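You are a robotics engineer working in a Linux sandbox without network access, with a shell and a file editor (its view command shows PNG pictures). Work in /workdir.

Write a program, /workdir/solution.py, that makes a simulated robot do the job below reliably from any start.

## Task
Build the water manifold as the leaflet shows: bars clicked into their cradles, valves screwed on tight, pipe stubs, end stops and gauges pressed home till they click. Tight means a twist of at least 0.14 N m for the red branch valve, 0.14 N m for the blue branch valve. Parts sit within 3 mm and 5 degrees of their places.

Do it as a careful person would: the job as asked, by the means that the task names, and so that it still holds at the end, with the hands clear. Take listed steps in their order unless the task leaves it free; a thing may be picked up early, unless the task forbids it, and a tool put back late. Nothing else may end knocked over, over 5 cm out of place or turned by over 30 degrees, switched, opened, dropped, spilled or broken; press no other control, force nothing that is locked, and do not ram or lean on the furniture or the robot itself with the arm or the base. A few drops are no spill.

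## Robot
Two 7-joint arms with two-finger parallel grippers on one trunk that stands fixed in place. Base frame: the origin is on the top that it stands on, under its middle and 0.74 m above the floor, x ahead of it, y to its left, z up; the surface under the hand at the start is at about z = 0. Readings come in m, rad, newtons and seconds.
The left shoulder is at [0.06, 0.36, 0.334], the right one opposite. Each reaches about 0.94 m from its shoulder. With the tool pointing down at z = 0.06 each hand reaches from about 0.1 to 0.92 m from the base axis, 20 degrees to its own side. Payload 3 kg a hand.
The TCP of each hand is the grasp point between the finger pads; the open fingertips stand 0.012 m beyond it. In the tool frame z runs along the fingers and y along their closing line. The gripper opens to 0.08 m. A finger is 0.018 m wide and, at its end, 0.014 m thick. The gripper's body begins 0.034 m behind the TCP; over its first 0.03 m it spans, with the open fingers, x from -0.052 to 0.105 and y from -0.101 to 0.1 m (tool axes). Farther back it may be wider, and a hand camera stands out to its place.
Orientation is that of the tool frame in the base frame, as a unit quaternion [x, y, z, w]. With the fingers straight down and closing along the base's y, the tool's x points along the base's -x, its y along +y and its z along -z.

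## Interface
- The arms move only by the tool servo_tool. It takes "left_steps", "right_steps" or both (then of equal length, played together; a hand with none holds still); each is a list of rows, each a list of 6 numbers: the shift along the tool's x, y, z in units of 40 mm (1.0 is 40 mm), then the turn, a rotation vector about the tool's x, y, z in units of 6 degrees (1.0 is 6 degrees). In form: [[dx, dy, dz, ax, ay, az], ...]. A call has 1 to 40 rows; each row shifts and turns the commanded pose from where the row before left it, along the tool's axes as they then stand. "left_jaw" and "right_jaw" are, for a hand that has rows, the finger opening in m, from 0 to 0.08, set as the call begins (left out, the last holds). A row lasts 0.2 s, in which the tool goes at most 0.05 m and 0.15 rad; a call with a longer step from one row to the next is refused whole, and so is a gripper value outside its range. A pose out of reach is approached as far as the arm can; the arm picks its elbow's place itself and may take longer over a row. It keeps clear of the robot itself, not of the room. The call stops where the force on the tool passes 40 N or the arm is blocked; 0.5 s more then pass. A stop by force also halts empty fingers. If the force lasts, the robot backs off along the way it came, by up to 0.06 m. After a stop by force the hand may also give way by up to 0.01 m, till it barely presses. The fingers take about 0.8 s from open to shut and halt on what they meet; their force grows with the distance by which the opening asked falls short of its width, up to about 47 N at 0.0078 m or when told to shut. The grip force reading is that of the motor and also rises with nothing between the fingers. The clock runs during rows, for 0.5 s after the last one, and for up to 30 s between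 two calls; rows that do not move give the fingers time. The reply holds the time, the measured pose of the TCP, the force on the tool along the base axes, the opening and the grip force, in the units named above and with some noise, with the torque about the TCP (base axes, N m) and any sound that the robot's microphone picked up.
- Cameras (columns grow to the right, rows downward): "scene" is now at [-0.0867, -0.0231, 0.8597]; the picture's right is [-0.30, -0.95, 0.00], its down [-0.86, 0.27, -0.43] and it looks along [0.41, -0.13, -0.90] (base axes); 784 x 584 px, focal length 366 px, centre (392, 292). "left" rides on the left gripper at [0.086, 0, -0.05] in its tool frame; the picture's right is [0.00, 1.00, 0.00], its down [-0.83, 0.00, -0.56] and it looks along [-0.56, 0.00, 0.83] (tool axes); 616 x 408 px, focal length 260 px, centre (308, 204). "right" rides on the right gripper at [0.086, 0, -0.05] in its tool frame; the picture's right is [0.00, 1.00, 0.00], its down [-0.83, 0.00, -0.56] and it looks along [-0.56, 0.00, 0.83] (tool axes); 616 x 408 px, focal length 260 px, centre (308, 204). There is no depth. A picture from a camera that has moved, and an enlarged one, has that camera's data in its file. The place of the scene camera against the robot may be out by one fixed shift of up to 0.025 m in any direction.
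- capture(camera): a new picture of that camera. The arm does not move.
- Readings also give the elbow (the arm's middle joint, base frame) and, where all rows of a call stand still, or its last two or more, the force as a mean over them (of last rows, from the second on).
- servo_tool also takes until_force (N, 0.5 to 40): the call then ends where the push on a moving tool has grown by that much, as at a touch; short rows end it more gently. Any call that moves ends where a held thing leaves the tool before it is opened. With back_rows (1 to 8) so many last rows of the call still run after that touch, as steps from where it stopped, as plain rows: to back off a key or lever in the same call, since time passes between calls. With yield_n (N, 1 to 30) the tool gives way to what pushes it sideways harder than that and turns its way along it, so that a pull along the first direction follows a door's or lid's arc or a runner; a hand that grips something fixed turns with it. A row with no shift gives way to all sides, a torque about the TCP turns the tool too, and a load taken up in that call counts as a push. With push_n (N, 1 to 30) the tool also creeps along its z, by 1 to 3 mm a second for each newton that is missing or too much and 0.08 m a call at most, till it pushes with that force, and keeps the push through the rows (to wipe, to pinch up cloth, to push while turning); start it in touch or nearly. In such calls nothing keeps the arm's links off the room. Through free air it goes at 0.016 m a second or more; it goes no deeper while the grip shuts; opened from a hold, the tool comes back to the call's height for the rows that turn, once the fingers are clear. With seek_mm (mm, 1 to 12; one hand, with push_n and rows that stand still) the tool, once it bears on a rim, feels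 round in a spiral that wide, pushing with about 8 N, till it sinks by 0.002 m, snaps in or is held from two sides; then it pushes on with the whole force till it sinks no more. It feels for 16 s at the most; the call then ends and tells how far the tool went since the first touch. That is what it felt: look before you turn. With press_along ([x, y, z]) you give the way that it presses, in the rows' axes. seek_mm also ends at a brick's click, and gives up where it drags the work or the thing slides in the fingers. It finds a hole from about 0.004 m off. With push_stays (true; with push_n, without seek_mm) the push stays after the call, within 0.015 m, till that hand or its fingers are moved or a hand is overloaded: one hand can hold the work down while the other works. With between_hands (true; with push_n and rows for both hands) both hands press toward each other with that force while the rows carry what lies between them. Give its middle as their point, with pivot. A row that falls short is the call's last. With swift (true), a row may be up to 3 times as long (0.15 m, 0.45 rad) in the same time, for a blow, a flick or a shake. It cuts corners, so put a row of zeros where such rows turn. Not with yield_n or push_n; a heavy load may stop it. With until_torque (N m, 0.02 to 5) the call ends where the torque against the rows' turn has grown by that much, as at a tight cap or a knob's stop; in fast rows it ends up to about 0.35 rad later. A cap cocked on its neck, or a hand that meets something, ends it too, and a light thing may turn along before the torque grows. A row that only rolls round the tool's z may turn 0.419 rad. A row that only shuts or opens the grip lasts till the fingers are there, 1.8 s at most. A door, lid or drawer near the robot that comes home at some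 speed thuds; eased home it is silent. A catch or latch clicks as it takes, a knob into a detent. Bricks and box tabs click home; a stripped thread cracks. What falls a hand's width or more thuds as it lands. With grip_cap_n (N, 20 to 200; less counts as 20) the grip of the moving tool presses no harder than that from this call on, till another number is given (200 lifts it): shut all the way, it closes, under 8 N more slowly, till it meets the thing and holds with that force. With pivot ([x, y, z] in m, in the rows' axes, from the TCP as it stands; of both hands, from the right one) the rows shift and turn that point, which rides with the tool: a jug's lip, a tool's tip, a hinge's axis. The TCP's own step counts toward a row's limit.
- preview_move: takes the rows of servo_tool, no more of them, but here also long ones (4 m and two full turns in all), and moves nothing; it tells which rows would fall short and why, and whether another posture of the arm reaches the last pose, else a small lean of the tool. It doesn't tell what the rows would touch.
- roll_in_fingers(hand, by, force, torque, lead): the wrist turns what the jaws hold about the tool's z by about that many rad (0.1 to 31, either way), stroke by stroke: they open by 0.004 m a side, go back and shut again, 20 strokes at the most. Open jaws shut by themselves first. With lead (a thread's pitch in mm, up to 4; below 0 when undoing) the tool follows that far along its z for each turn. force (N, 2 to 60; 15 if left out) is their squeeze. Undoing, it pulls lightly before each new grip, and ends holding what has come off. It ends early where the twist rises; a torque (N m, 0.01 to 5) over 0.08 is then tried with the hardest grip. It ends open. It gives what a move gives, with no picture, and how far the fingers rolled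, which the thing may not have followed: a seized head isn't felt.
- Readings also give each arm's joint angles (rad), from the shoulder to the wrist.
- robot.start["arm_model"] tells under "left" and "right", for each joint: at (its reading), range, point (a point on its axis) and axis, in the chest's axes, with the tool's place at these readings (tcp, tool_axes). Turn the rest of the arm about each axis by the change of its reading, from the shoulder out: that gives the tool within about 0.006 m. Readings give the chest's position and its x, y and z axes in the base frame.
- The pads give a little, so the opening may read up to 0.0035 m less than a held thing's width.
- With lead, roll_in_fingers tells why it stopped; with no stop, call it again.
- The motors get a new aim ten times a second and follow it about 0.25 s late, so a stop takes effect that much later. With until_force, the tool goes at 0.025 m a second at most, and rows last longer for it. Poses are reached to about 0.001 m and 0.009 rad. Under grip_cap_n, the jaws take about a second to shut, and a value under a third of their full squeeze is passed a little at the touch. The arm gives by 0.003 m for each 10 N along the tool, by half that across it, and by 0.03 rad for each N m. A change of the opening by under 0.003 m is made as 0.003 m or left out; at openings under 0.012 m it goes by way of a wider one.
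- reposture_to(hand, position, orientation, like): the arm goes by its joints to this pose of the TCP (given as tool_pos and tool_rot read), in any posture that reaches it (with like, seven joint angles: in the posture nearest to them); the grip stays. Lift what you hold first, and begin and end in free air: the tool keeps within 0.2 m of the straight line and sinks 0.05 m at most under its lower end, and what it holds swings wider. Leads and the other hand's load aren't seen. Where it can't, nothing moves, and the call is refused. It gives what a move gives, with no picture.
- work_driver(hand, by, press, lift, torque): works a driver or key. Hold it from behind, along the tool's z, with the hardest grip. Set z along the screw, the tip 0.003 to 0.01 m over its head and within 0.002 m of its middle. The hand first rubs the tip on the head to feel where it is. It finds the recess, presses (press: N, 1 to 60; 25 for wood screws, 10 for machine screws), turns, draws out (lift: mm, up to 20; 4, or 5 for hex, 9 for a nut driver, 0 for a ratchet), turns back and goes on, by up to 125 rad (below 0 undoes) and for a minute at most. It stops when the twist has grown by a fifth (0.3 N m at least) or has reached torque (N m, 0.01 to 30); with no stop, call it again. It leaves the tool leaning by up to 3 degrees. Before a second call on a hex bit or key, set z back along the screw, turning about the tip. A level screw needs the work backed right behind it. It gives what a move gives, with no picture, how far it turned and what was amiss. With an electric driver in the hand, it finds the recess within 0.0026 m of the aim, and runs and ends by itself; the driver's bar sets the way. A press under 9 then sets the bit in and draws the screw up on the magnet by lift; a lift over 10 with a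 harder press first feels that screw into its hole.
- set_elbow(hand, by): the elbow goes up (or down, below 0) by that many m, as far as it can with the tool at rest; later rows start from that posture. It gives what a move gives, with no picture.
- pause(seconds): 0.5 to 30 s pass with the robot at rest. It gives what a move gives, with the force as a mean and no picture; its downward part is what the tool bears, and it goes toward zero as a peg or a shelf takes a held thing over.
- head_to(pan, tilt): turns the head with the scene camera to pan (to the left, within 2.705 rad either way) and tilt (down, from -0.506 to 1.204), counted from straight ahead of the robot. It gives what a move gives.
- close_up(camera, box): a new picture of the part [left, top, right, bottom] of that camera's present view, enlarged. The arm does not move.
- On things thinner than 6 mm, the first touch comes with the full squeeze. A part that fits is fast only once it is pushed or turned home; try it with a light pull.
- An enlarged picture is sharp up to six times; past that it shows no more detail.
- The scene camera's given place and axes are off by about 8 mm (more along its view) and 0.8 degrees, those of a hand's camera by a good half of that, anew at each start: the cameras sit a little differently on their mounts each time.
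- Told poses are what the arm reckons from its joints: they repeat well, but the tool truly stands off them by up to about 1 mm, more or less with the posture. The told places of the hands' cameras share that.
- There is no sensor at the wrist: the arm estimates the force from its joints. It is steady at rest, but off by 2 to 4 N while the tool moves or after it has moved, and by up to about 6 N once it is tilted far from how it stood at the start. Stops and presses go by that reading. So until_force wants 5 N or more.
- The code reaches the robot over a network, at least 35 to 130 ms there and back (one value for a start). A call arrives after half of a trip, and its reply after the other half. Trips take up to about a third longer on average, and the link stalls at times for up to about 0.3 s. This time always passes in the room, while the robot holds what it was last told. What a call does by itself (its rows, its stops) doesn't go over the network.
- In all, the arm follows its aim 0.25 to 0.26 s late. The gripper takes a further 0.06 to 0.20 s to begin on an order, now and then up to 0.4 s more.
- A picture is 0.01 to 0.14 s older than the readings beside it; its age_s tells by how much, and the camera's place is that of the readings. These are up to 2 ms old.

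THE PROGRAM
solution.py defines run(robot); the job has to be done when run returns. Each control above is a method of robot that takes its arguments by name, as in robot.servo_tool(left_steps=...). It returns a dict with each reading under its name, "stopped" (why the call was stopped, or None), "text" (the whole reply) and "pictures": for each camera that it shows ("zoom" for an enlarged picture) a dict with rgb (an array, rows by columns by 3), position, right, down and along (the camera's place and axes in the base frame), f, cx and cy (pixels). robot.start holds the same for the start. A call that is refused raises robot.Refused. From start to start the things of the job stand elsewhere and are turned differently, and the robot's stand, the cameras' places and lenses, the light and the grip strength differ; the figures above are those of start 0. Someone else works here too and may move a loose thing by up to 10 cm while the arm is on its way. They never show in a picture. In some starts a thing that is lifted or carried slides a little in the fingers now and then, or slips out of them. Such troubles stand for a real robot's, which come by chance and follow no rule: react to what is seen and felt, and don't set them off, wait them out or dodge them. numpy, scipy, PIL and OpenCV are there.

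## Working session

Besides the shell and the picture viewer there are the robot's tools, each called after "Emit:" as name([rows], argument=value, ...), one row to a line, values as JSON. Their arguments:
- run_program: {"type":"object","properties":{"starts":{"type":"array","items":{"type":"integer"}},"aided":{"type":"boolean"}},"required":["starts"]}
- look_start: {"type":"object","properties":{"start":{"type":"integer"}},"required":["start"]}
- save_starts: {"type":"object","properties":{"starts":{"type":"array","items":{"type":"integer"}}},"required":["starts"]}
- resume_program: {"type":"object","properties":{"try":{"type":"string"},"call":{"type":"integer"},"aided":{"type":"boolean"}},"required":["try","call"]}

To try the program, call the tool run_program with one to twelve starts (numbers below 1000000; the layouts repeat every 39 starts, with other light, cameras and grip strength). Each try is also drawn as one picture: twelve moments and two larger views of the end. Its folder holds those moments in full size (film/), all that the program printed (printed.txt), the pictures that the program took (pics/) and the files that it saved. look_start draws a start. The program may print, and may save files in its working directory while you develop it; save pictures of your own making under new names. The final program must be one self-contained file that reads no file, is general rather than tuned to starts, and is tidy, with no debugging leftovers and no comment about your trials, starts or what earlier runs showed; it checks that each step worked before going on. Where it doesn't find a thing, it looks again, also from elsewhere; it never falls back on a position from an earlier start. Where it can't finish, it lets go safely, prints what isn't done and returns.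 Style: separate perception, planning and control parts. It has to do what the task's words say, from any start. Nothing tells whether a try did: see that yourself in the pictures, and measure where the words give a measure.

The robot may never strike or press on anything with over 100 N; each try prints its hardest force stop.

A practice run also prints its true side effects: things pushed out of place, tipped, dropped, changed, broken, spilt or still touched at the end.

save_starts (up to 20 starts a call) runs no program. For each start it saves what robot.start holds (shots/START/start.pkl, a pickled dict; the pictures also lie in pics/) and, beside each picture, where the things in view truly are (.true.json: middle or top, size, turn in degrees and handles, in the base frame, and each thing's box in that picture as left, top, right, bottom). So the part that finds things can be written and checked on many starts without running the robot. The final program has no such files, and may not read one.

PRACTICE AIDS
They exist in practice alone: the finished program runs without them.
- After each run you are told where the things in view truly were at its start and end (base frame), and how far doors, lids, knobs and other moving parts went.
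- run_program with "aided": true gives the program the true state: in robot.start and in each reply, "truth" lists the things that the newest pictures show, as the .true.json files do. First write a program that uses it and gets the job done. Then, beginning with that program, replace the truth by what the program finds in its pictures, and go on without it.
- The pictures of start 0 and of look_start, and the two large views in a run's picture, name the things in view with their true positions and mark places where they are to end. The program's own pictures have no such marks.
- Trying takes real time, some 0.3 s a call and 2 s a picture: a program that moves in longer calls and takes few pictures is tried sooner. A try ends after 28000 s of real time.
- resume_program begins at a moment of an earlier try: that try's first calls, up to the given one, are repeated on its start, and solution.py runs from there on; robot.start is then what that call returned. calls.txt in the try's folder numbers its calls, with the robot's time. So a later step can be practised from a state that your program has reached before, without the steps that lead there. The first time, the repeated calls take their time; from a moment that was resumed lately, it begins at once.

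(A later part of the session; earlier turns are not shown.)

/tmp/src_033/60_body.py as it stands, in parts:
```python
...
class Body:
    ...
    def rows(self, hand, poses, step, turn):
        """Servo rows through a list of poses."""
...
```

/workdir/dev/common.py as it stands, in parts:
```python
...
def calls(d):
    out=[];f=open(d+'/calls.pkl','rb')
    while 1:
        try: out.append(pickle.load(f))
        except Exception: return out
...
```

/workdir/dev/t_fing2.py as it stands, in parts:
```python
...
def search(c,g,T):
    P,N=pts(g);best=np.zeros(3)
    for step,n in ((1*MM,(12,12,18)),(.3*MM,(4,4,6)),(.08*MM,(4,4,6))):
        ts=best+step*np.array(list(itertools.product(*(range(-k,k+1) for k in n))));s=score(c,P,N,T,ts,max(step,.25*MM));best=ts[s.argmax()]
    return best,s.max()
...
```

```bash
cd /workdir; cp -r src /tmp/src_033
sed -n 1,45p runs/033_start17/log.txt | cut -c1-200
```

```text
  95.6 #96 survey 22 missing {} board [315.2, -150.2, 0.0] [[87.4, -0.1, -44.8], [86.6, -0.5, -52.9]]
  95.6 #96 PLAN blue bar 33s right carry blue bar [198.9, -598.2, 14.0] w 40.0 lean [0.0, 0.0] to [245.3, -728.7, 14.2] cost 5.2
 136.3 #104   approach ([1.0, 0.3, 0.0], [-0.0, -0.0, 0.2])
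 147.7 #112   hold 0.84 [-0.8, -0.2, 0.5] [-0.0, -0.0, -0.1]
 147.7 #112   took w 0.0399 37.8
 147.7 #112 REFUSED reposture_to it found no way there; nothing moved
 155.3 #119   hold 0.84 [-0.0, -0.2, -0.1] [-0.0, -0.1, 0.3]
 163.3 #125 PLAN blue bar 30s right carry blue bar [244.7, -728.3, 14.0] w 40.0 lean [0.0, 0.0] to [245.3, -728.7, 14.2] cost 2.0
 195.4 #129   approach ([-0.0, 0.3, 0.0], [0.0, 0.0, -0.1])
 206.6 #137   hold 0.85 [-0.9, -0.5, 0.9] [-0.1, -0.2, 0.2]
 206.6 #137   took w 0.0399 37.8
 209.2 #142   hold 0.85 [0.0, -0.1, -0.0] [-0.0, 0.0, 0.1]
 217.2 #148 PLAN blue bar 30s right carry blue bar [244.9, -728.5, 14.0] w 40.0 lean [0.0, 0.0] to [245.3, -728.7, 14.2] cost 2.0
 249.4 #152   approach ([0.2, 0.0, 0.0], [0.0, -0.0, -0.1])
 260.9 #160   hold 0.85 [-0.8, -0.5, 0.9] [-0.1, -0.2, 0.3]
 260.9 #160   took w 0.0399 37.8
 263.5 #165   hold 0.86 [0.0, -0.1, 0.0] [-0.0, 0.0, 0.1]
 271.5 #171 PLAN blue bar 30s right carry blue bar [244.7, -728.8, 14.0] w 40.0 lean [0.0, 0.0] to [245.3, -728.7, 14.2] cost 2.0
 303.7 #175   approach ([-0.3, 0.4, 0.0], [0.0, 0.0, -0.1])
 315.1 #183   hold 0.86 [-0.8, -0.5, 0.7] [-0.0, -0.3, 0.2]
 315.1 #183   took w 0.0399 38.3
 317.7 #188   hold 0.87 [0.0, -0.1, 0.0] [0.0, 0.0, 0.1]
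 325.7 #194 PLAN blue bar 31s right carry blue bar [244.9, -728.7, 14.0] w 40.0 lean [0.0, 0.0] to [245.3, -728.7, 14.2] cost 2.0
 357.9 #198   approach ([-0.1, -0.0, 0.0], [0.0, 0.0, -0.1])
 368.8 #206   hold 0.87 [-0.6, -0.4, 0.5] [-0.0, -0.4, 0.2]
 368.8 #206   took w 0.0399 37.8
 371.4 #211   hold 0.86 [0.0, -0.1, 0.1] [0.0, 0.0, 0.1]
 379.4 #217 PLAN blue bar 31s right carry blue bar [245.0, -728.2, 14.0] w 40.0 lean [0.0, 0.0] to [245.3, -728.7, 14.2] cost 2.0
 411.7 #221   approach ([0.4, -0.0, 0.0], [-0.0, 0.0, -0.1])
 423.0 #229   hold 0.85 [-0.9, -0.5, 0.8] [-0.1, -0.2, 0.3]
 423.0 #229   took w 0.0399 37.9
 425.6 #234   hold 0.85 [0.0, -0.1, -0.0] [-0.0, 0.0, 0.1]
 433.8 #240 PLAN blue bar 31s right carry blue bar [245.0, -728.6, 14.0] w 40.0 lean [0.0, 0.0] to [245.3, -728.7, 14.2] cost 2.0
 466.0 #244   approach ([0.0, -0.3, 0.0], [0.0, -0.0, -0.1])
 477.1 #252   hold 0.86 [-0.8, -0.5, 0.9] [0.0, -0.3, 0.3]
 477.1 #252   took w 0.0399 38.1
 479.8 #257   hold 0.85 [-0.1, -0.1, 0.0] [0.0, -0.0, 0.1]
 481.5 #259     servo stopped in row 3 (right hand): touch heard None pos [244.9, -728.0, 14.6] F [0.7, 1.5, -5.0] w 0.0399
 489.6 #264 PLAN blue bar 32s right carry blue bar [244.4, -728.3, 14.0] w 40.0 lean [0.0, 0.0] to [245.3, -728.7, 14.2] cost 2.0
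 521.8 #268   approach ([0.1, -0.0, 0.0], [-0.0, 0.0, -0.1])
 533.3 #276   hold 0.86 [-0.8, -0.5, 0.6] [-0.0, -0.1, 0.3]
 533.3 #276   took w 0.0399 37.8
 536.0 #281   hold 0.83 [0.0, -0.1, -0.0] [-0.0, 0.0, 0.1]
 544.1 #287 PLAN blue bar 30s right carry blue bar [244.7, -728.9, 14.0] w 40.0 lean [0.0, 0.0] to [245.3, -728.7, 14.2] cost 2.0
 576.1 #291   approach ([-0.0, 0.2, 0.0], [0.0, 0.0, -0.1])
```

```bash
cd /workdir && for s in 1 2 15; do echo == $s; grep -n "blue bar\|SETBACK" runs/033_start$s/log.txt | head -8 | cut -c1-220; done; ls runs/033_start17/o*.jpg | head -12
```

```text
== 1
2: 102.0 #98 PLAN blue bar 60s right slide blue bar [110.5, -482.3, 14.0] w 40.0 lean [15.0, 15.0] to [190.0, -633.2, 16.1] cost 14.3
5: 163.5 #114 PLAN blue bar 49s right carry blue bar [109.2, -642.6, 14.0] w 40.0 lean [0.0, 0.0] to [180.7, -781.6, 14.2] cost 5.4
11: 231.1 #142 PLAN blue bar 47s right carry blue bar [180.6, -781.4, 14.0] w 40.0 lean [0.0, 0.0] to [180.7, -781.6, 14.2] cost 1.9
16: 286.0 #165 PLAN blue bar 48s right carry blue bar [181.0, -781.9, 14.0] w 40.0 lean [0.0, 0.0] to [180.7, -781.6, 14.2] cost 1.9
21: 341.9 #189 PLAN blue bar 48s right carry blue bar [180.5, -781.8, 14.0] w 40.0 lean [0.0, 0.0] to [180.7, -781.6, 14.2] cost 1.9
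26: 396.4 #212 PLAN blue bar 48s right carry blue bar [180.2, -781.4, 14.0] w 40.0 lean [0.0, 0.0] to [180.7, -781.6, 14.2] cost 1.9
31: 450.8 #235 PLAN blue bar 46s right carry blue bar [181.1, -781.2, 14.0] w 40.0 lean [0.0, 0.0] to [180.7, -781.6, 14.2] cost 1.9
36: 507.0 #259 PLAN blue bar 45s right carry blue bar [180.4, -781.8, 14.0] w 40.0 lean [0.0, 0.0] to [180.7, -781.6, 14.2] cost 1.9
== 2
2: 107.5 #104 PLAN blue bar 37s right slide blue bar [189.6, -413.7, 14.0] w 28.0 lean [15.0, 15.0] to [240.8, -560.6, 16.1] cost 17.8
5: 168.4 #122 PLAN blue bar 37s right carry blue bar [225.5, -459.0, 14.0] w 28.0 lean [0.0, 0.0] to [260.2, -660.7, 14.2] cost 6.9
11: 232.1 #149 PLAN blue bar 31s right carry blue bar [299.5, -666.9, 14.0] w 40.0 lean [0.0, 0.0] to [300.2, -666.7, 14.2] cost 2.3
16: 287.5 #173 PLAN blue bar 31s right carry blue bar [299.7, -667.0, 14.0] w 40.0 lean [0.0, 0.0] to [300.2, -666.7, 14.2] cost 2.3
21: 343.1 #196 PLAN blue bar 30s right carry blue bar [300.5, -667.4, 14.0] w 40.0 lean [0.0, 0.0] to [300.2, -666.7, 14.2] cost 2.3
26: 397.6 #219 PLAN blue bar 32s right carry blue bar [300.3, -666.7, 14.0] w 40.0 lean [0.0, 0.0] to [300.2, -666.7, 14.2] cost 2.3
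31: 451.0 #242 PLAN blue bar 31s right carry blue bar [300.0, -666.5, 14.0] w 40.0 lean [0.0, 0.0] to [300.2, -666.7, 14.2] cost 2.3
36: 505.1 #265 PLAN blue bar 31s right carry blue bar [300.2, -666.9, 14.0] w 40.0 lean [0.0, 0.0] to [300.2, -666.7, 14.2] cost 2.3
== 15
2: 101.4 #103 PLAN blue bar 35s right carry blue bar [193.1, -497.8, 14.0] w 28.0 lean [0.0, 0.0] to [398.6, -681.8, 14.2] cost 7.1
9: 179.1 #138 PLAN blue bar 35s right carry blue bar [437.9, -676.8, 14.0] w 40.0 lean [0.0, 0.0] to [438.6, -615.8, 14.2] cost 2.7
15: 236.6 #162 PLAN blue bar 33s right carry blue bar [438.6, -616.6, 14.0] w 40.0 lean [0.0, 0.0] to [458.6, -675.8, 14.2] cost 2.3
21: 293.2 #185 PLAN blue bar 32s right carry blue bar [458.3, -676.3, 14.0] w 40.0 lean [0.0, 0.0] to [458.6, -675.8, 14.2] cost 2.2
26: 346.8 #208 PLAN blue bar 31s right carry blue bar [458.1, -676.3, 14.0] w 40.0 lean [0.0, 0.0] to [458.6, -675.8, 14.2] cost 2.2
31: 400.2 #231 PLAN blue bar 33s right carry blue bar [457.9, -676.5, 14.0] w 40.0 lean [0.0, 0.0] to [458.6, -675.8, 14.2] cost 2.2
36: 453.3 #254 PLAN blue bar 32s right carry blue bar [457.9, -676.8, 14.0] w 40.0 lean [0.0, 0.0] to [458.6, -675.8, 14.2] cost 2.2
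41: 506.8 #277 PLAN blue bar 32s right carry blue bar [457.9, -676.3, 14.0] w 40.0 lean [0.0, 0.0] to [458.6, -675.8, 14.2] cost 2.2
runs/033_start17/o0112_hold.jpg
runs/033_start17/o0119_hold.jpg
runs/033_start17/o0137_hold.jpg
runs/033_start17/o0142_hold.jpg
runs/033_start17/o0160_hold.jpg
runs/033_start17/o0165_hold.jpg
runs/033_start17/o0183_hold.jpg
runs/033_start17/o0188_hold.jpg
runs/033_start17/o0206_hold.jpg
runs/033_start17/o0211_hold.jpg
runs/033_start17/o0229_hold.jpg
runs/033_start17/o0234_hold.jpg
```

```bash
cd /workdir && for s in 0 1 2 17 21; do tail -1 runs/033_start$s/log.txt | sed 's/\[.*\]//'; done; ls -l --time-style=full-iso runs/033_start{0,17,21}/{log.txt,film.png} | cut -c30-; cat dev/t_plan.py; grep -n "SETBACK\|UNDO\|NOT SEATED\|LOOK_\|STRAYS\|heard pop\|PRESS_HOME" runs/033_start21/log.txt | cut -c1-200 | head -40
```

```text
2292.7 #1692 END  real 2963 cpu 184
4328.4 #2180 END  real 13217 cpu 2660
4267.9 #2202 END  real 12204 cpu 2103
4342.1 #2270 END  real 12080 cpu 2131
4186.8 #2438 END  real 8081 cpu 1239
097 1970-01-01 00:00:00.000000000 +0000 runs/033_start0/film.png
648 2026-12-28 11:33:44.865272399 +0000 runs/033_start0/log.txt
750 1970-01-01 00:00:00.000000000 +0000 runs/033_start17/film.png
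439 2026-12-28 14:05:54.509606080 +0000 runs/033_start17/log.txt
713 1970-01-01 00:00:00.000000000 +0000 runs/033_start21/film.png
721 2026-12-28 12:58:52.069459063 +0000 runs/033_start21/log.txt
from common import *
def scene_of(s):
    start=pickle.load(open('/workdir/shots/%d/start.pkl'%s,'rb'));arms={h:Arm(start,h) for h in HANDS}
    sc=Scene([a.foot for a in arms.values()]);sc.unseen=[]
    for t in [Thing(*t) for t in pickle.load(open('/workdir/v/scene%d.pkl'%s,'rb'))]:
        if t.kind=='board': sc.set_board(t)
        elif t.kind=='leaflet': sc.fixed.append(t)
        elif t.kind not in('mast','arm foot'): sc.loose.append(t)
    return arms,sc
def dry(arms,sc,only=None):
    post={h:PARKED for h in HANDS};P=Planner(arms,sc,post.get);P.postures=post;out=[]
    places=leaflet_steps(sc.board)
    for t in list(P.hemmed_in(places)):
        m=P.plan(t,None,without(sc.things,t),1);out.append('HEM %s %s'%(t,m and round(m.cost)))
        if m: m.thing.pose=m.target
    for place in places:
        if only and place.part.kind not in only: continue
        for k in range(5):
            t0=time.time();m=P.next_move(place);dt=time.time()-t0
            if m is None: out.append('FAIL '+str(place.part));sc.mounted.append(place.part);break
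            out.append('%s%s%s %d>%d c%.0f%s'%(m.pick.hand[0].upper(),{RED:'r',BLUE:'b'}.get(m.thing.colour,''),m.thing.kind[:2],round(lean_of(m.pick.tool)/DEG)*np.sign(m.pick.tool[2,0]),round(lean_of(m.drop.tool)/DEG)*np.sign(m.drop.tool[2,0]),m.cost,' t%.0f'%dt if dt>8 else '')+{'mount':'','carry':'~','slide':' SLIDE'}[m.way])
            P.postures[m.pick.hand]=m.drop.posture;P.postures[other(m.pick.hand)]=PARKED
            if m.way=='mount': sc.loose.remove(m.thing);sc.mounted.append(place.part);break
            m.thing.pose=m.target
    return out
if __name__=='__main__':
  for s in map(int,sys.argv[1:]):
    t0=time.time();out=dry(*scene_of(s),only=os.environ.get('ONLY','').split(',') if 'ONLY' in os.environ else None);print(s,round(time.time()-t0),' | '.join(out),flush=True)
27: 240.1 #178     servo None heard pop pos [268.6, 249.9, 39.0] F [1.3, 1.6, -3.6] w 0.028
30: 248.8 #183 PRESS_HOME red bar 1 2
51: 409.2 #291     servo None heard pop pos [362.5, 170.4, 110.2] F [1.4, 0.8, -0.6] w 0.0237
53: 521.0 #372 PRESS_HOME blue valve 1 2
56: 551.6 #393 PRESS_HOME blue valve 1 2
68: 654.5 #458 SETBACK right the right arm was stopped: stopped (right hand): the held thing left the tool; the commanded pose is now the measured one w 0.0
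69: 655.9 #459 LOOK_OVER [323.4, -107.7, 132.5]
216:2063.2 #1456 SETBACK right the fingers missed the red short stub w 0.029
217:2064.6 #1457 LOOK_OVER [319.6, 41.2, 14.5]
249:2304.2 #1601 SETBACK left something is where the red long stub was to go w 0.0
250:2305.6 #1602 LOOK_OVER [221.9, 786.3, 112.9]
263:2414.4 #1651 LOOK_OVER [347.5, 786.8, 8.0]
272:2472.4 #1679 LOOK_OVER [348.8, 787.8, 8.0]
414:3360.3 #2066 LOOK_OVER [348.9, 788.1, 8.0]
429:3454.2 #2102 LOOK_OVER [348.6, 792.9, 8.0]
437:3502.7 #2120 LOOK_OVER [348.1, 788.9, 8.0]
446:3561.4 #2148 LOOK_OVER [348.8, 788.6, 8.0]
479:3771.0 #2208 LOOK_OVER [347.4, 793.8, 8.0]
487:3821.1 #2226 LOOK_OVER [348.1, 788.7, 8.0]
495:3872.2 #2242 LOOK_OVER [348.1, 788.0, 8.0]
504:3928.8 #2270 PRESS_HOME gauge 11 12
507:3964.2 #2294 PRESS_HOME end stop 11 12
510:4009.8 #2323 PRESS_HOME end stop 11 12
513:4044.7 #2347 PRESS_HOME end stop 11 12
516:4083.8 #2373 PRESS_HOME end stop 11 12
519:4120.2 #2398 PRESS_HOME red valve 11 12
```

```bash
cd /workdir && f=runs/033_start21/log.txt; sed -n '19,33p;49,58p' $f | cut -c1-190; echo ...; sed -n '210,219p;240,275p' $f | cut -c1-210
```

```text
 208.5 #155   aim part-nominal [-0.1, 0.6, 0.0] tool [268.1, 249.6, 38.3]
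 211.6 #159   hold 0.94 [0.1, 0.0, -0.0] [-0.0, 0.1, -0.0]
 211.6 #159   aim part-nominal [-0.0, 0.4, 0.0] tool [268.1, 249.5, 38.3]
 226.6 #169     servo e tool passed its limit at 40 N (the readings are from after the stop) heard None pos [269.0, 249.8, 39.6] F [-2.7, 0.5, -4.3] w 0.028
 227.8 #169   on: aside 0.0 side 1.0 above 1.3 F [0.7, -1.6, 35.5]
 232.8 #173     servo e tool passed its limit at 40 N (the readings are from after the stop) heard None pos [268.9, 249.6, 39.4] F [-1.4, 1.5, -5.1] w 0.028
 237.1 #176     servo None heard snap pos [268.5, 250.0, 38.0] F [-6.8, -0.9, 25.8] w 0.028
 238.7 #176   press True F [-1.0, 0.0, 13.0] zero [-0.0, 1.0, -5.0]
 240.1 #178     servo None heard pop pos [268.6, 249.9, 39.0] F [1.3, 1.6, -3.6] w 0.028
 244.4 #181     servo e tool passed its limit at 40 N (the readings are from after the stop) heard None pos [268.9, 249.9, 39.2] F [-1.0, 1.1, -4.6] w 0.028
 245.7 #181   release at home+ [0.8, 0.4, 0.9] [-0.1, 0.0, -0.2]
 248.8 #183 PRESS_HOME red bar 1 2
 288.5 #208     servo None heard snap pos [268.0, 249.8, 72.5] F [-3.6, -2.7, 23.9] w 0.0
 289.9 #208   press True F [-3.0, -5.0, 23.0] zero [-0.0, 2.0, 0.0]
 291.7 #209 PLAN blue valve 6s left carry blue valve [142.4, 165.7, 14.0] w 24.5 lean [39.0, 51.0] to [174.1, 800.0, 60.4] cost 8.9
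 403.6 #287   valve 0.55 [0.3, -0.1, 6.6] [0.0, 0.0, 1.8]
 405.0 #289     servo stopped in row 3 (left hand): touch heard None pos [362.3, 169.4, 110.2] F [1.3, 0.5, 2.3] w 0.0371
 409.2 #291     servo None heard pop pos [362.5, 170.4, 110.2] F [1.4, 0.8, -0.6] w 0.0237
 521.0 #372   screwed True 3.17
 521.0 #372 PRESS_HOME blue valve 1 2
 548.8 #391   press False F [-3.0, 0.0, 35.0] zero [0.0, 0.0, 1.0]
 548.8 #392     servo e tool passed its limit at 43 N (the readings are from after the stop) heard None pos [362.1, 169.5, 119.3] F [-4.8, 1.5, 5.9] w 0.0003
 551.6 #393 PRESS_HOME blue valve 1 2
 577.2 #411   press False F [-4.0, 1.0, 37.0] zero [-0.0, 1.0, 1.0]
 577.2 #412     servo e tool passed its limit at 41 N (the readings are from after the stop) heard None pos [363.5, 169.3, 119.6] F [-1.3, 0.0, 7.0] w 0.0
...
2019.0 #1430   hold 0.98 [-0.4, -0.1, -0.1] [0.0, -0.0, 0.0]
2027.2 #1436 PLAN red short stub 2s right mount red short stub [298.7, 21.8, 35.0] w 16.0 lean [0.0, 0.0] to [268.2, 249.7, 146.0] cost 2.7
2045.4 #1447   update new [('red short stub', [313.6, 38.2, 8.0], np.float64(0.0))] gone [('gauge', [214.3, -43.3, 20.0]), ('red short stub', [299.3, 22.4, 35.0])]
2045.4 #1447   approach None
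2045.4 #1447 PLAN red short stub 6s right carry red short stub [313.6, 38.2, 8.0] w 16.0 lean [0.0, 0.0] to [258.9, -38.1, 14.2] cost 3.7
2054.6 #1451   approach ([-6.3, -2.4, 0.0], [0.0, 0.0, 6.2])
2063.2 #1456 SETBACK right the fingers missed the red short stub w 0.029
2064.6 #1457 LOOK_OVER [319.6, 41.2, 14.5]
2082.8 #1471   update new [] gone [('red short stub', [315.7, 37.0, 8.0])]
2090.3 #1483   update new [('red short stub', [299.6, 22.5, 35.0], np.float64(1.0))] gone []
2215.4 #1571   press True F [-1.0, -0.0, 23.0] zero [-0.0, 1.0, 2.0]
2220.0 #1574   release at home+ [-0.4, 1.0, -1.5] [0.2, -0.3, -0.1]
2223.2 #1576 PLAN red long stub 34s left carry red long stub [410.6, 627.3, 55.0] w 16.0 lean [0.0, 0.0] to [218.9, 781.8, 90.0] cost 2.6
2268.6 #1586   approach ([0.0, 0.4, 0.0], [0.0, 0.0, -0.1])
2277.6 #1591   took w 0.0157 46.5
2281.1 #1596   hold 1.00 [0.1, 0.3, -0.5] [-0.1, 0.0, -0.0]
2283.4 #1598     servo stopped in row 2 (left hand): the held thing left the tool heard None pos [218.7, 780.9, 122.1] F [0.3, 0.4, 1.4] w 0.0
2285.5 #1600     servo stopped in row 2 (left hand): touch heard None pos [219.2, 781.5, 112.6] F [-1.0, -0.6, 1.4] w 0.0
2304.2 #1601   SEEK left 23.7 [2.9, 4.8, 23.7]
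2304.2 #1601 SETBACK left something is where the red long stub was to go w 0.0
2305.6 #1602 LOOK_OVER [221.9, 786.3, 112.9]
2318.6 #1621   update new [('red long stub', [218.7, 780.8, 50.0], np.float64(1.0)), ('red short stub', [214.1, 768.9, 35.0], np.float64(1.0)), ('red short stub', [213.6, 793.3, 35.0], np.float64(1.0))] gone []
2318.6 #1621 PLAN red long stub 37s left carry red long stub [218.7, 780.8, 50.0] w 16.0 lean [0.0, 0.0] to [338.9, 761.8, 90.0] cost 2.8
2353.7 #1626   update new [] gone [('red short stub', [218.4, 781.0, 35.0])]
2353.7 #1626   approach ([-0.8, 0.2, 0.0], [0.0, 0.0, 0.0])
2362.7 #1631   took w 0.0155 45.4
2365.3 #1636   hold 1.00 [0.8, 0.1, -1.0] [0.1, 0.2, 0.0]
2374.6 #1643 PLAN red long stub 33s left carry red long stub [339.3, 761.9, 50.0] w 16.0 lean [0.0, 0.0] to [338.9, 761.8, 90.0] cost 2.5
2407.1 #1647   update new [('red long stub', [349.8, 791.5, 8.0], np.float64(0.0)), ('end stop', [166.2, 918.6, 12.4], np.float64(0.0))] gone [('red long stub', [339.0, 761.9, 50.0])]
2407.1 #1647   approach None
2407.1 #1647 PLAN red long stub 0s left mount red long stub [349.8, 791.5, 8.0] w 16.0 lean [31.0, 59.0] to [274.7, 336.1, 176.0] cost 8.9
2414.4 #1651   update new [] gone [('red long stub', [347.5, 786.8, 8.0])]
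2414.4 #1651   approach None
2414.4 #1651 LOOK_OVER [347.5, 786.8, 8.0]
2421.7 #1658   update new [('red short stub', [337.3, 757.7, 35.0], np.float64(1.0))] gone [('red short stub', [213.6, 793.3, 35.0]), ('end stop', [166.2, 918.6, 12.4])]
2429.9 #1670   update new [('red long stub', [338.3, 760.5, 50.0], np.float64(1.0))] gone [('red short stub', [338.2, 759.8, 35.0])]
2429.9 #1670 PLAN red long stub 30s left carry red long stub [338.3, 760.5, 50.0] w 16.0 lean [0.0, 0.0] to [218.9, 781.8, 90.0] cost 2.2
2465.1 #1675   update new [('red long stub', [350.5, 791.4, 8.0], np.float64(0.0))] gone [('red long stub', [338.8, 761.4, 50.0])]
2465.1 #1675   approach None
2465.1 #1675 PLAN red long stub 0s left mount red long stub [350.5, 791.4, 8.0] w 16.0 lean [31.0, 59.0] to [274.7, 336.1, 176.0] cost 11.9
2472.4 #1679   update new [] gone [('red long stub', [348.8, 787.8, 8.0])]
2472.4 #1679   approach None
2472.4 #1679 LOOK_OVER [348.8, 787.8, 8.0]
2480.0 #1686   update new [('red long stub', [338.2, 760.6, 50.0], np.float64(1.0))] gone []
2480.0 #1686 PLAN red long stub 27s left carry red long stub [338.2, 760.6, 50.0] w 16.0 lean [0.0, 0.0] to [218.9, 781.8, 90.0] cost 2.2
2512.7 #1691   update new [('red long stub', [350.0, 792.0, 8.0], np.float64(0.0)), ('end stop', [167.4, 913.7, 12.4], np.float64(0.0))] gone [('red long stub', [338.8, 761.7, 50.0])]
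```

```bash
cd /workdir && cat > dev/sumry.py <<'E'
import sys,glob,re
for d in sorted(glob.glob('/workdir/runs/%s_start*'%sys.argv[1]),key=lambda d:int(d.split('start')[1])):
    L=open(d+'/log.txt').read();c=lambda p:len(re.findall(p,L));end=L.strip().split('\n')[-1]
    print(d.split('start')[1].rjust(3),end.split()[0],*['%s %d'%(k,c(p)) for k,p in dict(moves='PLAN ',seek='SEEK',unseated='NOT SEATED',pop='heard.*pop',press='PRESS_HOME',setb='SETBACK',undo='UNDO',look='LOOK_OVER',every='LOOK_EVERY',refused='REFUSED|NO REACH',stop40='limit at 40',crash='CRASH').items() if c(p)],'|',len(re.findall("'",end))//2,'undone',end.split(']')[-1])
E
python3 dev/sumry.py 033
```

```text
  0 2292.7 moves 27 seek 5 refused 4 | 0 undone  real 2963 cpu 184
  1 4328.4 moves 68 seek 1 pop 1 press 1 refused 1 stop40 1 | 10 undone  real 13217 cpu 2660
  2 4267.9 moves 70 seek 2 refused 1 stop40 1 | 10 undone  real 12204 cpu 2103
  6 4210.6 moves 70 seek 3 pop 1 setb 3 look 3 refused 2 stop40 2 | 10 undone  real 11724 cpu 2054
 10 4309.3 moves 69 seek 1 setb 1 look 1 refused 1 | 10 undone  real 12818 cpu 2430
 13 4513.6 moves 72 seek 3 pop 3 press 1 setb 2 look 2 refused 2 stop40 2 | 10 undone  real 14704 cpu 3633
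 15 4401.0 moves 73 seek 3 setb 3 look 3 every 3 refused 1 | 10 undone  real 12476 cpu 2248
 17 4342.1 moves 71 seek 3 every 1 refused 2 | 10 undone  real 12080 cpu 2131
 18 4434.3 moves 72 setb 1 look 1 stop40 1 | 10 undone  real 13213 cpu 2571
 20 4265.0 moves 71 seek 1 | 10 undone  real 12353 cpu 2183
 21 4186.8 moves 89 seek 2 pop 2 press 9 setb 3 look 12 refused 7 stop40 4 | 2 undone  real 8081 cpu 1239
 22 4249.2 moves 69 every 1 refused 1 | 10 undone  real 13523 cpu 2803
```

```bash
cd /workdir && grep -ho "heard [^p N][^ ]*.* pos\|heard p.* pos" runs/03*_start*/log.txt | sort | uniq -c; for s in 1 6 13; do echo == $s; grep -B3 -A4 "heard.*pop" runs/033_start$s/log.txt | cut -c1-170; done
```

```text
     23 heard pop pos
    168 heard snap pos
      3 heard thud pos
== 1
1715.9 #786   on: aside 0.0 side -1.0 above 5.5 F [3.2, 5.2, 16.5]
1725.8 #794     servo None heard snap pos [268.3, -249.3, 37.8] F [-2.9, 4.1, 29.1] w 0.0281
1727.2 #794   press True F [4.0, 3.0, 25.0] zero [-2.0, 0.0, -6.0]
1727.2 #795     servo None heard pop pos [268.6, -248.9, 39.8] F [-3.2, 0.6, -4.5] w 0.0281
1730.2 #796   release at home+ [0.5, 2.3, 1.1] [0.0, -0.2, 0.2]
1733.9 #798 PRESS_HOME red bar 0 1
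1770.2 #821     servo None heard snap pos [266.7, -250.8, 72.7] F [-3.2, 4.0, 23.8] w 0.0
1771.7 #821   press True F [-2.0, 5.0, 25.0] zero [-1.0, -1.0, -1.0]
== 6
2150.1 #1177   aim part-nominal [0.5, 0.6, -0.0] tool [268.1, -69.6, 105.9]
2153.5 #1181   hold 0.79 [-0.4, -0.0, 0.2] [0.0, -0.2, 0.6]
2153.5 #1181   aim part-nominal [0.6, 0.5, -0.0] tool [268.5, -69.9, 106.1]
2161.4 #1187     servo row 3 (right hand): it sank and bears again, or is held from two sides heard pop pos [266.8, -69.3, 110.8] F [1.0, -1.1, 0.2] w 0.0227
2164.6 #1187   SEEK left 4.7 [-1.7, 0.6, 4.7]
2164.6 #1187   on: aside 0.0 side 1.0 above 4.7 F [-0.6, -2.6, 6.6]
2182.3 #1201     servo e tool passed its limit at 40 N (the readings are from after the stop) heard None pos [266.9, -69.8, 106.6] F [-0.7, -2.1, 2.1] w 0.0229
2183.3 #1201   press False F [0.0, -3.0, 3.0] zero [-1.0, 0.0, -1.0]
== 13
1788.5 #835   aim part-nominal [0.9, 0.3, 0.0] tool [268.5, -250.7, 38.3]
1803.5 #845     servo None heard snap pos [268.3, -249.4, 38.0] F [3.5, 2.1, 15.5] w 0.0281
1805.0 #845   on: aside 0.0 side -1.0 above -0.3 F [0.2, 2.0, 16.8]
1805.0 #846     servo None heard pop pos [268.8, -249.6, 38.1] F [-1.6, 0.1, -5.0] w 0.0281
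1806.4 #847     servo None heard snap pos [268.3, -249.4, 37.9] F [4.8, 1.6, 9.2] w 0.0281
1808.0 #848     servo None heard pop pos [268.8, -249.3, 40.4] F [-0.6, -1.1, -6.3] w 0.0281
1809.6 #849     servo None heard snap pos [268.2, -249.3, 38.1] F [3.6, -1.2, -0.4] w 0.0281
1812.5 #850   release at home+ [-0.3, 1.4, -0.3] [0.3, -0.2, -0.1]
1812.5 #851     servo None heard pop pos [268.6, -249.4, 38.2] F [0.1, -0.9, -0.5] w 0.041
1816.6 #852 PRESS_HOME red bar 0 1
1854.0 #876     servo None heard snap pos [267.3, -250.4, 72.5] F [-1.8, 5.2, 19.0] w 0.0
1855.4 #876   press True F [-3.0, 5.0, 20.0] zero [1.0, 0.0, -1.0]
1857.2 #877 PLAN red valve 9s left carry red valve [647.9, 101.2, 14.0] w 24.5 lean [44.0, 46.0] to [538.8, 321.8, 60.7] cost 6.8
```

```bash
cd /workdir && cat > dev/cl.py <<'E'
import sys,pickle,numpy as np
from scipy.spatial.transform import Rotation as R
f=open('/workdir/runs/%s_start%s/calls.pkl'%(sys.argv[1],sys.argv[2]),'rb');a,b=map(int,sys.argv[3:5])
while 1:
    try: n,name,k,r=pickle.load(f)
    except Exception: break
    if a<=n<=b:
        h=k.get('hand') or ('left' if 'left_steps' in k else 'right' if 'right_steps' in k else None)
        if h is None: continue
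        Rm=R.from_quat(r[h+'_tool_rot']).as_matrix();rows=np.array(k.get(h+'_steps',[[0]*6]));mv=Rm@rows[:,:3].sum(0)*40
        o={x.split('_')[-1] if 'jaw' in x else x:round(y,3) for x,y in k.items() if isinstance(y,(int,float))}
        print(n,'%.1f'%r['t'],name[:3],'mv',mv.round(1),'rz %.0f'%(rows[:,5].sum()*6),o or '','->',(np.array(r[h+'_tool_pos'])*1e3).round(1),'F',np.round(r.get(h+'_mean force',r[h+'_force']),0),'M',np.round(r[h+'_moment'],2),'w%.1f'%(r[h+'_gripper_width']*1e3),r.get('heard') or '','STOP' if r['stopped'] else '')
E
python3 dev/cl.py 033 21 160 182; python3 dev/cl.py 033 21 288 294
```

```text
160 214.4 ser mv [  0.   -0.1 -13. ] rz 0 {'until_force': 12} -> [267.9 249.8  59. ] F [-1.  1. -4.] M [-0.24 -0.2  -0.14] w28.0  
161 215.6 ser mv [-0.  0. -0.] rz -0  -> [267.9 249.8  59. ] F [-1.  1. -4.] M [-0.25 -0.19 -0.15] w28.0  
162 217.0 ser mv [-0. -0. -2.] rz 0  -> [268.1 250.1  57.2] F [-0.  1. -5.] M [-0.18 -0.07 -0.09] w28.0  
163 218.6 ser mv [-0. -0. -3.] rz 0  -> [268.  249.6  53.9] F [-0.  0. -4.] M [-0.13  0.03 -0.11] w28.0  
164 220.2 ser mv [-0. -0. -3.] rz 0  -> [268.7 249.7  50.9] F [-1.  0. -4.] M [-0.17 -0.02 -0.08] w28.0  
165 221.8 ser mv [-0. -0. -3.] rz 0  -> [267.8 249.1  48.2] F [ 1.  2. -5.] M [-0.17 -0.09  0.07] w28.0  
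166 223.4 ser mv [-0. -0. -3.] rz 0  -> [268.6 249.6  45.2] F [ 1.  2. -4.] M [-0.15  0.04 -0.05] w28.0  
167 225.0 ser mv [-0. -0. -3.] rz 0  -> [268.4 249.5  41.9] F [ 0.  2. -4.] M [ 0.   -0.09 -0.16] w28.0  
168 226.6 ser mv [-0. -0. -3.] rz 0  -> [268.  249.7  39.9] F [ 0.  3. -0.] M [-0.09 -0.04 -0.12] w28.0  
169 227.8 ser mv [-0. -0. -3.] rz 0  -> [269.  249.8  39.6] F [ 0. -1. 31.] M [ 0.12  0.02 -0.24] w28.0  STOP
170 229.6 ser mv [ 0.1 -0.2  7.6] rz 0  -> [268.9 249.8  46.1] F [-2. -0. -6.] M [-0.04 -0.16 -0.43] w28.0  
171 231.2 ser mv [-0.2 -0.1 -3.5] rz 0  -> [268.9 249.5  42.7] F [-2.  0. -5.] M [-0.15 -0.18 -0.16] w28.0  
172 232.8 ser mv [-0.2 -0.1 -3.2] rz 0  -> [268.9 249.6  39.4] F [-1.  1. -4.] M [ 0.01  0.04 -0.21] w28.0  
173 233.9 ser mv [-0.1  0.1 -2.9] rz 0  -> [268.9 249.6  39.4] F [-3. -1. 20.] M [ 0.01 -0.18 -0.03] w28.0  STOP
174 235.5 ser mv [-0.3 -0.1  3.8] rz 0  -> [268.1 249.2  43.2] F [ 1.  3. -5.] M [-0.11 -0.12 -0.24] w28.0  
175 237.1 ser mv [ 0.1  0.4 -3.7] rz 0  -> [268.6 249.8  39.4] F [-0.  1. -4.] M [ 0.12 -0.07 -0.2 ] w28.0  
176 238.7 ser mv [ 0.   0.1 -3.6] rz 0  -> [268.5 250.   38. ] F [-1.  1.  8.] M [-0.34  0.23  0.53] w28.0 snap 
177 240.1 ser mv [-0.1  0.   1. ] rz 0  -> [268.5 250.   37.8] F [1. 0. 9.] M [ 0.57 -0.56 -0.59] w28.0  
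178 241.6 ser mv [ 0.1 -0.   1.3] rz 0  -> [268.6 249.9  39. ] F [1. 1. 1.] M [ 0.05  0.29 -0.1 ] w28.0 pop 
179 243.1 ser mv [ 0.2  0.  -1.2] rz 0  -> [268.3 250.3  38.7] F [ 1.  2. 11.] M [-0.27  0.13 -0.26] w28.0  
180 244.4 ser mv [0.2 0.1 2. ] rz 0  -> [268.7 249.6  39.2] F [-2.  2. -4.] M [-0.1   0.21 -0.09] w28.0  
181 245.7 ser mv [-0.1  0.2 -2.6] rz 0  -> [268.9 249.9  39.2] F [-1. -1. 19.] M [-0.17  0.05 -0.09] w28.0  STOP
182 247.4 ser mv [0. 0. 0.] rz 0 {'jaw': 0.041} -> [268.9 250.   38.9] F [-0.  1. -0.] M [-0.15 -0.05 -0.17] w41.0  
288 405.0 ser mv [0. 0. 0.] rz 18  -> [362.7 169.6 160. ] F [-1.  0.  1.] M [-0.01 -0.07 -0.06] w37.1  
289 408.0 ser mv [ -0.4   0.1 -50. ] rz -0 {'until_force': 9} -> [362.3 169.4 110.2] F [1. 0. 2.] M [0.   0.14 0.08] w37.1  STOP
290 409.2 ser mv [ 0.1  0.3 -0.2] rz -0  -> [362.3 169.4 110.2] F [1. 0. 2.] M [0.   0.14 0.07] w37.1  
291 410.6 ser mv [0. 0. 0.] rz 0 {'grip_cap_n': 28, 'jaw': 0.0} -> [362.5 170.4 110.2] F [1. 1. 1.] M [-0.03  0.02 -0.05] w23.7 pop 
292 412.5 ser mv [-0.  -0.  -1.5] rz 0  -> [362.8 170.7 110.1] F [-0.  3.  7.] M [ 0.01  0.01 -0.14] w22.9  
293 413.7 ser mv [ 0.9  1.1 -0.1] rz 20  -> [363.2 170.5 110. ] F [-3. -1.  8.] M [ 0.24 -0.18 -0.19] w22.9  
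294 414.9 ser mv [ 0.3 -0.3 -0.1] rz 20  -> [363.6 170.2 109.9] F [-3. -1. 10.] M [ 0.12 -0.15  0.16] w22.9  
```

```bash
cd /workdir && for s in 6 10 13 15 18; do echo == $s; grep -B2 -A3 "SETBACK" runs/033_start$s/log.txt | cut -c1-175 | head -21; done; grep -A3 "1201   press" runs/033_start6/log.txt | cut -c1-150
```

```text
== 6
1847.8 #959   took w 0.0244 51.0
1847.8 #960     repos stopped (left hand): the held thing left the tool heard None pos [532.5, 159.2, 134.6] F [1.1, 0.5, -2.3] w 0.0
1849.5 #960 SETBACK left the left arm was stopped: stopped (left hand): the held thing left the tool; the commanded pose is now the measured one w 0.0
1850.8 #961 LOOK_OVER [532.5, 159.2, 134.6]
1855.4 #968   update new [('red short stub', [379.0, 155.4, 40.0], np.float64(1.0)), ('end stop', [551.3, 214.0, 12.4], np.float64(0.0))] gone [('red long stub', [379.0, 155.4
1867.3 #981   update new [('red valve', [544.4, 206.8, 29.1], np.float64(1.0))] gone [('end stop', [550.4, 212.5, 12.4])]
--
2773.5 #1601   approach ([-0.3, 0.0, 0.0], [0.0, 0.0, 0.0])
2781.7 #1606     servo stopped in row 4 (right hand): the held thing left the tool heard None pos [321.5, -728.1, 60.4] F [-0.7, 0.3, -1.5] w 0.0
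2782.9 #1606 SETBACK right the blue bar slipped out of the fingers w 0.0
2784.3 #1607 LOOK_OVER [321.5, -728.1, 60.4]
2789.2 #1614   update new [('blue bar', [321.0, -727.9, 14.0], np.float64(0.0))] gone []
2789.2 #1614 PLAN blue bar 34s right carry blue bar [321.0, -727.9, 14.0] w 40.0 lean [0.0, 0.0] to [221.2, -727.3, 14.2] cost 3.1
--
3311.3 #1828   approach ([0.1, 0.2, 0.0], [0.0, 0.0, -0.1])
3321.0 #1834     servo stopped in row 6 (right hand): the held thing left the tool heard None pos [281.0, -727.1, 84.7] F [-1.1, 0.3, -1.9] w 0.0244
3322.8 #1834 SETBACK right the blue bar slipped out of the fingers w 0.0244
3324.2 #1835 LOOK_OVER [281.0, -727.1, 84.7]
3328.9 #1842   update new [('blue bar', [280.6, -726.7, 14.0], np.float64(0.0))] gone []
3328.9 #1842 PLAN blue bar 34s right carry blue bar [280.6, -726.7, 14.0] w 40.0 lean [0.0, 0.0] to [381.2, -707.3, 14.2] cost 3.1
== 10
 173.0 #131   took w 0.0281 50.8
 173.0 #132     servo stopped in row 12 (right hand): touch heard None pos [254.5, -551.3, 13.9] F [-1.0, 0.0, 2.2] w 0.0281
 180.9 #136 SETBACK right the blue bar would not slide w 0.0409
 182.4 #137 LOOK_OVER [254.3, -550.7, 64.5]
 189.9 #146   update new [('blue valve', [304.0, -617.4, 14.0], np.float64(0.0))] gone [('blue valve', [304.0, -542.3, 14.0])]
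 189.9 #146 PLAN blue bar 40s right carry blue bar [172.9, -613.9, 14.0] w 40.0 lean [0.0, 0.0] to [186.0, -806.6, 14.2] cost 5.0
== 13
 903.5 #441   approach ([0.4, -0.2, 0.0], [0.0, 0.0, 0.0])
 912.8 #446     servo stopped in row 6 (right hand): the held thing left the tool heard None pos [215.8, -660.7, 85.7] F [2.7, 0.5, -0.6] w 0.0
 914.5 #446 SETBACK right the blue bar slipped out of the fingers w 0.0
 916.6 #447 LOOK_OVER [215.8, -660.7, 85.7]
 921.8 #454   update new [('blue bar', [214.5, -662.5, 14.0], np.float64(0.0))] gone []
 921.8 #454 PLAN blue bar 63s right carry blue bar [214.5, -662.5, 14.0] w 40.0 lean [0.0, 0.0] to [215.7, -682.2, 14.2] cost 4.2
--
4200.8 #2177   approach ([0.3, -0.3, 0.0], [0.0, 0.0, 0.1])
4208.8 #2182     servo stopped in row 5 (right hand): the held thing left the tool heard None pos [215.6, -681.8, 68.8] F [2.3, 1.4, -2.4] w 0.0
4210.3 #2182 SETBACK right the blue bar slipped out of the fingers w 0.0
4211.7 #2183 LOOK_OVER [215.6, -681.8, 68.8]
4218.7 #2190   update new [('blue bar', [214.9, -682.0, 14.0], np.float64(0.0))] gone []
4218.7 #2190 PLAN blue bar 54s right carry blue bar [214.9, -682.0, 14.0] w 28.0 lean [0.0, 0.0] to [220.9, 89.5, 14.2] cost 5.3
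== 15
1070.0 #512   approach ([0.2, 0.0, 0.0], [-0.0, -0.0, 0.0])
1078.0 #517     servo stopped in row 4 (right hand): the held thing left the tool heard None pos [458.1, -676.2, 60.4] F [0.9, -0.8, -0.9] w 0.0
1079.2 #517 SETBACK right the blue bar slipped out of the fingers w 0.0
1080.7 #518 LOOK_OVER [458.1, -676.2, 60.4]
1085.7 #525   update new [('blue bar', [458.6, -677.3, 14.0], np.float64(0.0))] gone []
1094.4 #537   STRAYS 0s [] missing {('short stub', 3): 1}
--
2105.1 #1111   approach ([-0.2, 0.5, -0.2], [0.3, 0.0, -0.4])
2112.4 #1116     servo stopped in row 6 (left hand): the held thing left the tool heard None pos [538.3, 439.3, 86.8] F [1.1, 2.8, -0.7] w 0.0
2114.1 #1116 SETBACK left the red valve slipped out of the fingers w 0.0
2115.5 #1117 LOOK_OVER [538.3, 439.3, 86.8]
2122.4 #1125   update new [('red valve', [534.6, 460.8, 17.5], np.float64(0.0))] gone []
2130.0 #1137   STRAYS 0s [] missing {('short stub', 3): 2}
--
4376.6 #2361   approach ([0.2, -0.3, 0.0], [0.0, -0.0, -0.0])
4384.6 #2366     servo stopped in row 6 (right hand): the held thing left the tool heard None pos [459.7, -676.7, 84.7] F [0.1, -1.2, -1.5] w 0.0133
4386.4 #2366 SETBACK right the blue bar slipped out of the fingers w 0.0133
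4387.8 #2367 LOOK_OVER [459.7, -676.7, 84.7]
4393.4 #2375   update new [('blue bar', [461.1, -731.1, 20.0], np.float64(1.0))] gone []
4401.0 #2377 END ['blue bar', 'blue valve', 'blue valve', 'blue valve', 'blue short stub', 'blue short stub', 'blue long stub', 'end stop', 'end stop', 'gauge'] real 12476 cpu
== 18
2290.1 #1174   hold 0.74 [-0.3, -0.2, -0.2] [-0.2, -1.1, 24.8]
2290.1 #1174   aim part-nominal [1.2, 0.0, 0.0] tool [269.3, -169.8, 105.0]
2290.1 #1174 SETBACK left the red valve has turned in the fingers w 0.0229
2297.9 #1181   hold 0.66 [0.1, 0.0, 0.1] [-0.0, -0.1, 0.9]
2304.6 #1183   release at home+ [229.8, 491.2, -47.8] [1.6, 0.3, -81.9]
2308.6 #1187 LOOK_OVER [498.3, 317.1, 29.1]
2183.3 #1201   press False F [0.0, -3.0, 3.0] zero [-1.0, 0.0, -1.0]
2184.6 #1202   release at home+ [-1.5, 0.1, 0.4] [0.2, 0.9, -0.1]
2184.6 #1203     servo None heard snap pos [267.0, -69.8, 106.5] F [-0.4, -1.2, -0.1] w 0.0378
2187.8 #1204 SCREW red valve [267.6, -70.1, 48.0]
```

```bash
cd /workdir && for s in 0 10 13 18 22 6; do echo == $s; python3 - <<E
import re
L=open('runs/033_start$s/log.txt').read().split('\n');o=[]
for i,l in enumerate(L):
    if ' SCREW ' in l:
        j=max(k for k in range(i) if ' PLAN ' in L[k]);seg=L[j:i+8]
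        w=[re.search(r'w (\S+)',x).group(1) for x in seg if 'took' in x];h=[x.split(', ')[-1].strip(']') for x in seg if ' hold ' in x]
        print(l.split('valve')[1],L[j].split()[5],'lean',L[j].split('lean')[1].split(' to')[0],'w',w[:1],'roll',h[:2],'seek'*any('SEEK' in x for x in seg),[x.split('valve')[1] for x in seg if '  valve' in x][:1],[x.split('screwed')[1] for x in L[i:i+9] if 'screwed' in x][:1])
E
done
```

```text
== 0
 [362.4, -229.5, 48.0] 1s lean  [0.0, 0.0] w ['0.0244'] roll ['3.3', '0.2']  [' 0.66 [0.4, 0.4, 6.3] [0.0, 0.0, 2.1]'] [' True 3.17']
 [362.3, -149.5, 48.0] 1s lean  [0.0, 0.0] w ['0.0227'] roll ['8.0', '0.3']  [' 0.62 [0.8, -0.0, 6.6] [0.0, 0.0, 0.2]'] [' True 3.06']
 [362.2, -69.5, 48.0] 1s lean  [0.0, 0.0] w ['0.0244'] roll ['3.5', '8.4']  [' 0.69 [0.3, 0.3, 6.4] [0.0, 0.0, 10.0]'] [' True 3.06']
 [267.8, -229.6, 48.0] 2s lean  [0.0, 0.0] w ['0.0244'] roll ['3.3', '-0.3'] seek [' 0.78 [-0.3, 0.2, 6.4] [0.0, 0.0, -0.4]'] [' True 3.06']
 [267.7, -149.6, 48.0] 1s lean  [0.0, 0.0] w ['0.0241'] roll ['6.9', '-0.4']  [' 0.79 [-0.6, 0.2, 6.1] [0.0, 0.0, -2.6]'] [' True 3.11']
 [267.6, -69.6, 48.0] 1s lean  [0.0, 0.0] w ['0.0244'] roll ['2.0', '-0.3']  [' 0.70 [-0.0, 0.1, 6.3] [0.0, 0.0, 2.2]'] [' True 3.17']
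== 10
 [267.6, -329.6, 48.0] 2s lean  [0.0, 0.0] w ['0.0241'] roll ['2.0', '-2.2']  [' 0.78 [0.5, 0.3, 6.1] [0.0, 0.0, -4.8]'] [' True 3.22']
 [267.6, -249.6, 48.0] 1s lean  [0.0, 0.0] w ['0.0241'] roll ['-5.7', '0.1']  [' 0.77 [0.1, -0.1, 5.7] [0.0, 0.0, 2.3]'] [' True 3.0']
 [267.5, -169.6, 48.0] 2s lean  [15.0, 15.0] w ['0.0229'] roll ['3.0', '-1.0'] seek [' 0.76 [-0.6, 0.0, 5.8] [0.0, 0.0, -18.5]'] [' True 3.17']
== 13
 [267.5, -330.2, 48.0] 1s lean  [0.0, 0.0] w ['0.0245'] roll ['-3.7', '1.0'] seek [' 0.75 [-1.1, -0.2, 6.6] [0.0, 0.0, 4.9]'] [' True 3.11']
 [267.5, -250.2, 48.0] 1s lean  [0.0, 0.0] w ['0.0238'] roll ['-6.2', '-3.3'] seek [' 0.77 [-0.7, -0.2, 6.4] [0.0, 0.0, 7.2]'] [' True 3.11']
 [267.5, -170.2, 48.0] 2s lean  [0.0, 0.0] w ['0.0245'] roll ['-1.4', '1.5']  [' 0.78 [-0.8, -0.2, 6.3] [0.0, 0.0, 1.0]'] [' True 3.0']
== 18
 [267.7, -329.7, 48.0] 2s lean  [0.0, 0.0] w ['0.0244'] roll ['-1.0', '-0.3']  [' 0.76 [0.0, 0.2, 6.1] [0.0, 0.0, -2.3]'] [' True 3.22']
 [267.8, -249.7, 48.0] 1s lean  [0.0, 0.0] w ['0.0229'] roll ['-6.9', '-2.1']  [' 0.77 [-0.1, 0.2, 5.8] [0.0, 0.0, 9.9]'] [' True 3.11']
 [267.8, -169.7, 48.0] 1s lean  [0.0, 0.0] w ['0.0229'] roll ['-0.9', '1.0']  [' 0.76 [-0.7, 0.4, 5.9] [0.0, 0.0, 3.2]'] [' True 3.17']
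== 22
 [268.1, -329.5, 48.0] 2s lean  [0.0, 0.0] w ['0.0247'] roll ['0.2', '-0.7']  [' 0.74 [-0.3, 0.4, 5.6] [0.0, 0.0, -1.0]'] [' True 3.11']
 [268.0, -249.5, 48.0] 1s lean  [0.0, 0.0] w ['0.023'] roll ['0.1', '-0.3']  [' 0.77 [0.2, 0.3, 5.6] [0.0, 0.0, 7.2]'] [' True 3.11']
 [267.9, -169.5, 48.0] 1s lean  [0.0, 0.0] w ['0.0245'] roll ['-5.0', '1.0']  [' 0.76 [0.1, 0.2, 5.5] [0.0, 0.0, 1.9]'] [' True 3.17']
== 6
 [267.6, -230.1, 48.0] 1s lean  [0.0, 0.0] w ['0.0241'] roll ['-5.0', '-0.5']  [' 0.78 [-0.1, 0.0, 5.7] [0.0, 0.0, 6.3]'] [' True 3.11']
 [267.6, -150.1, 48.0] 1s lean  [0.0, 0.0] w ['0.0243'] roll ['-8.9', '0.3']  [' 0.78 [0.1, -0.1, 5.9] [0.0, 0.0, 5.0]'] [' True 3.06']
 [267.6, -70.1, 48.0] 1s lean  [0.0, 0.0] w ['0.0227'] roll ['-0.8', '0.6'] seek [' 0.76 [-0.1, -0.0, 5.7] [0.0, 0.0, 3.0]'] [' True 3.06']
```

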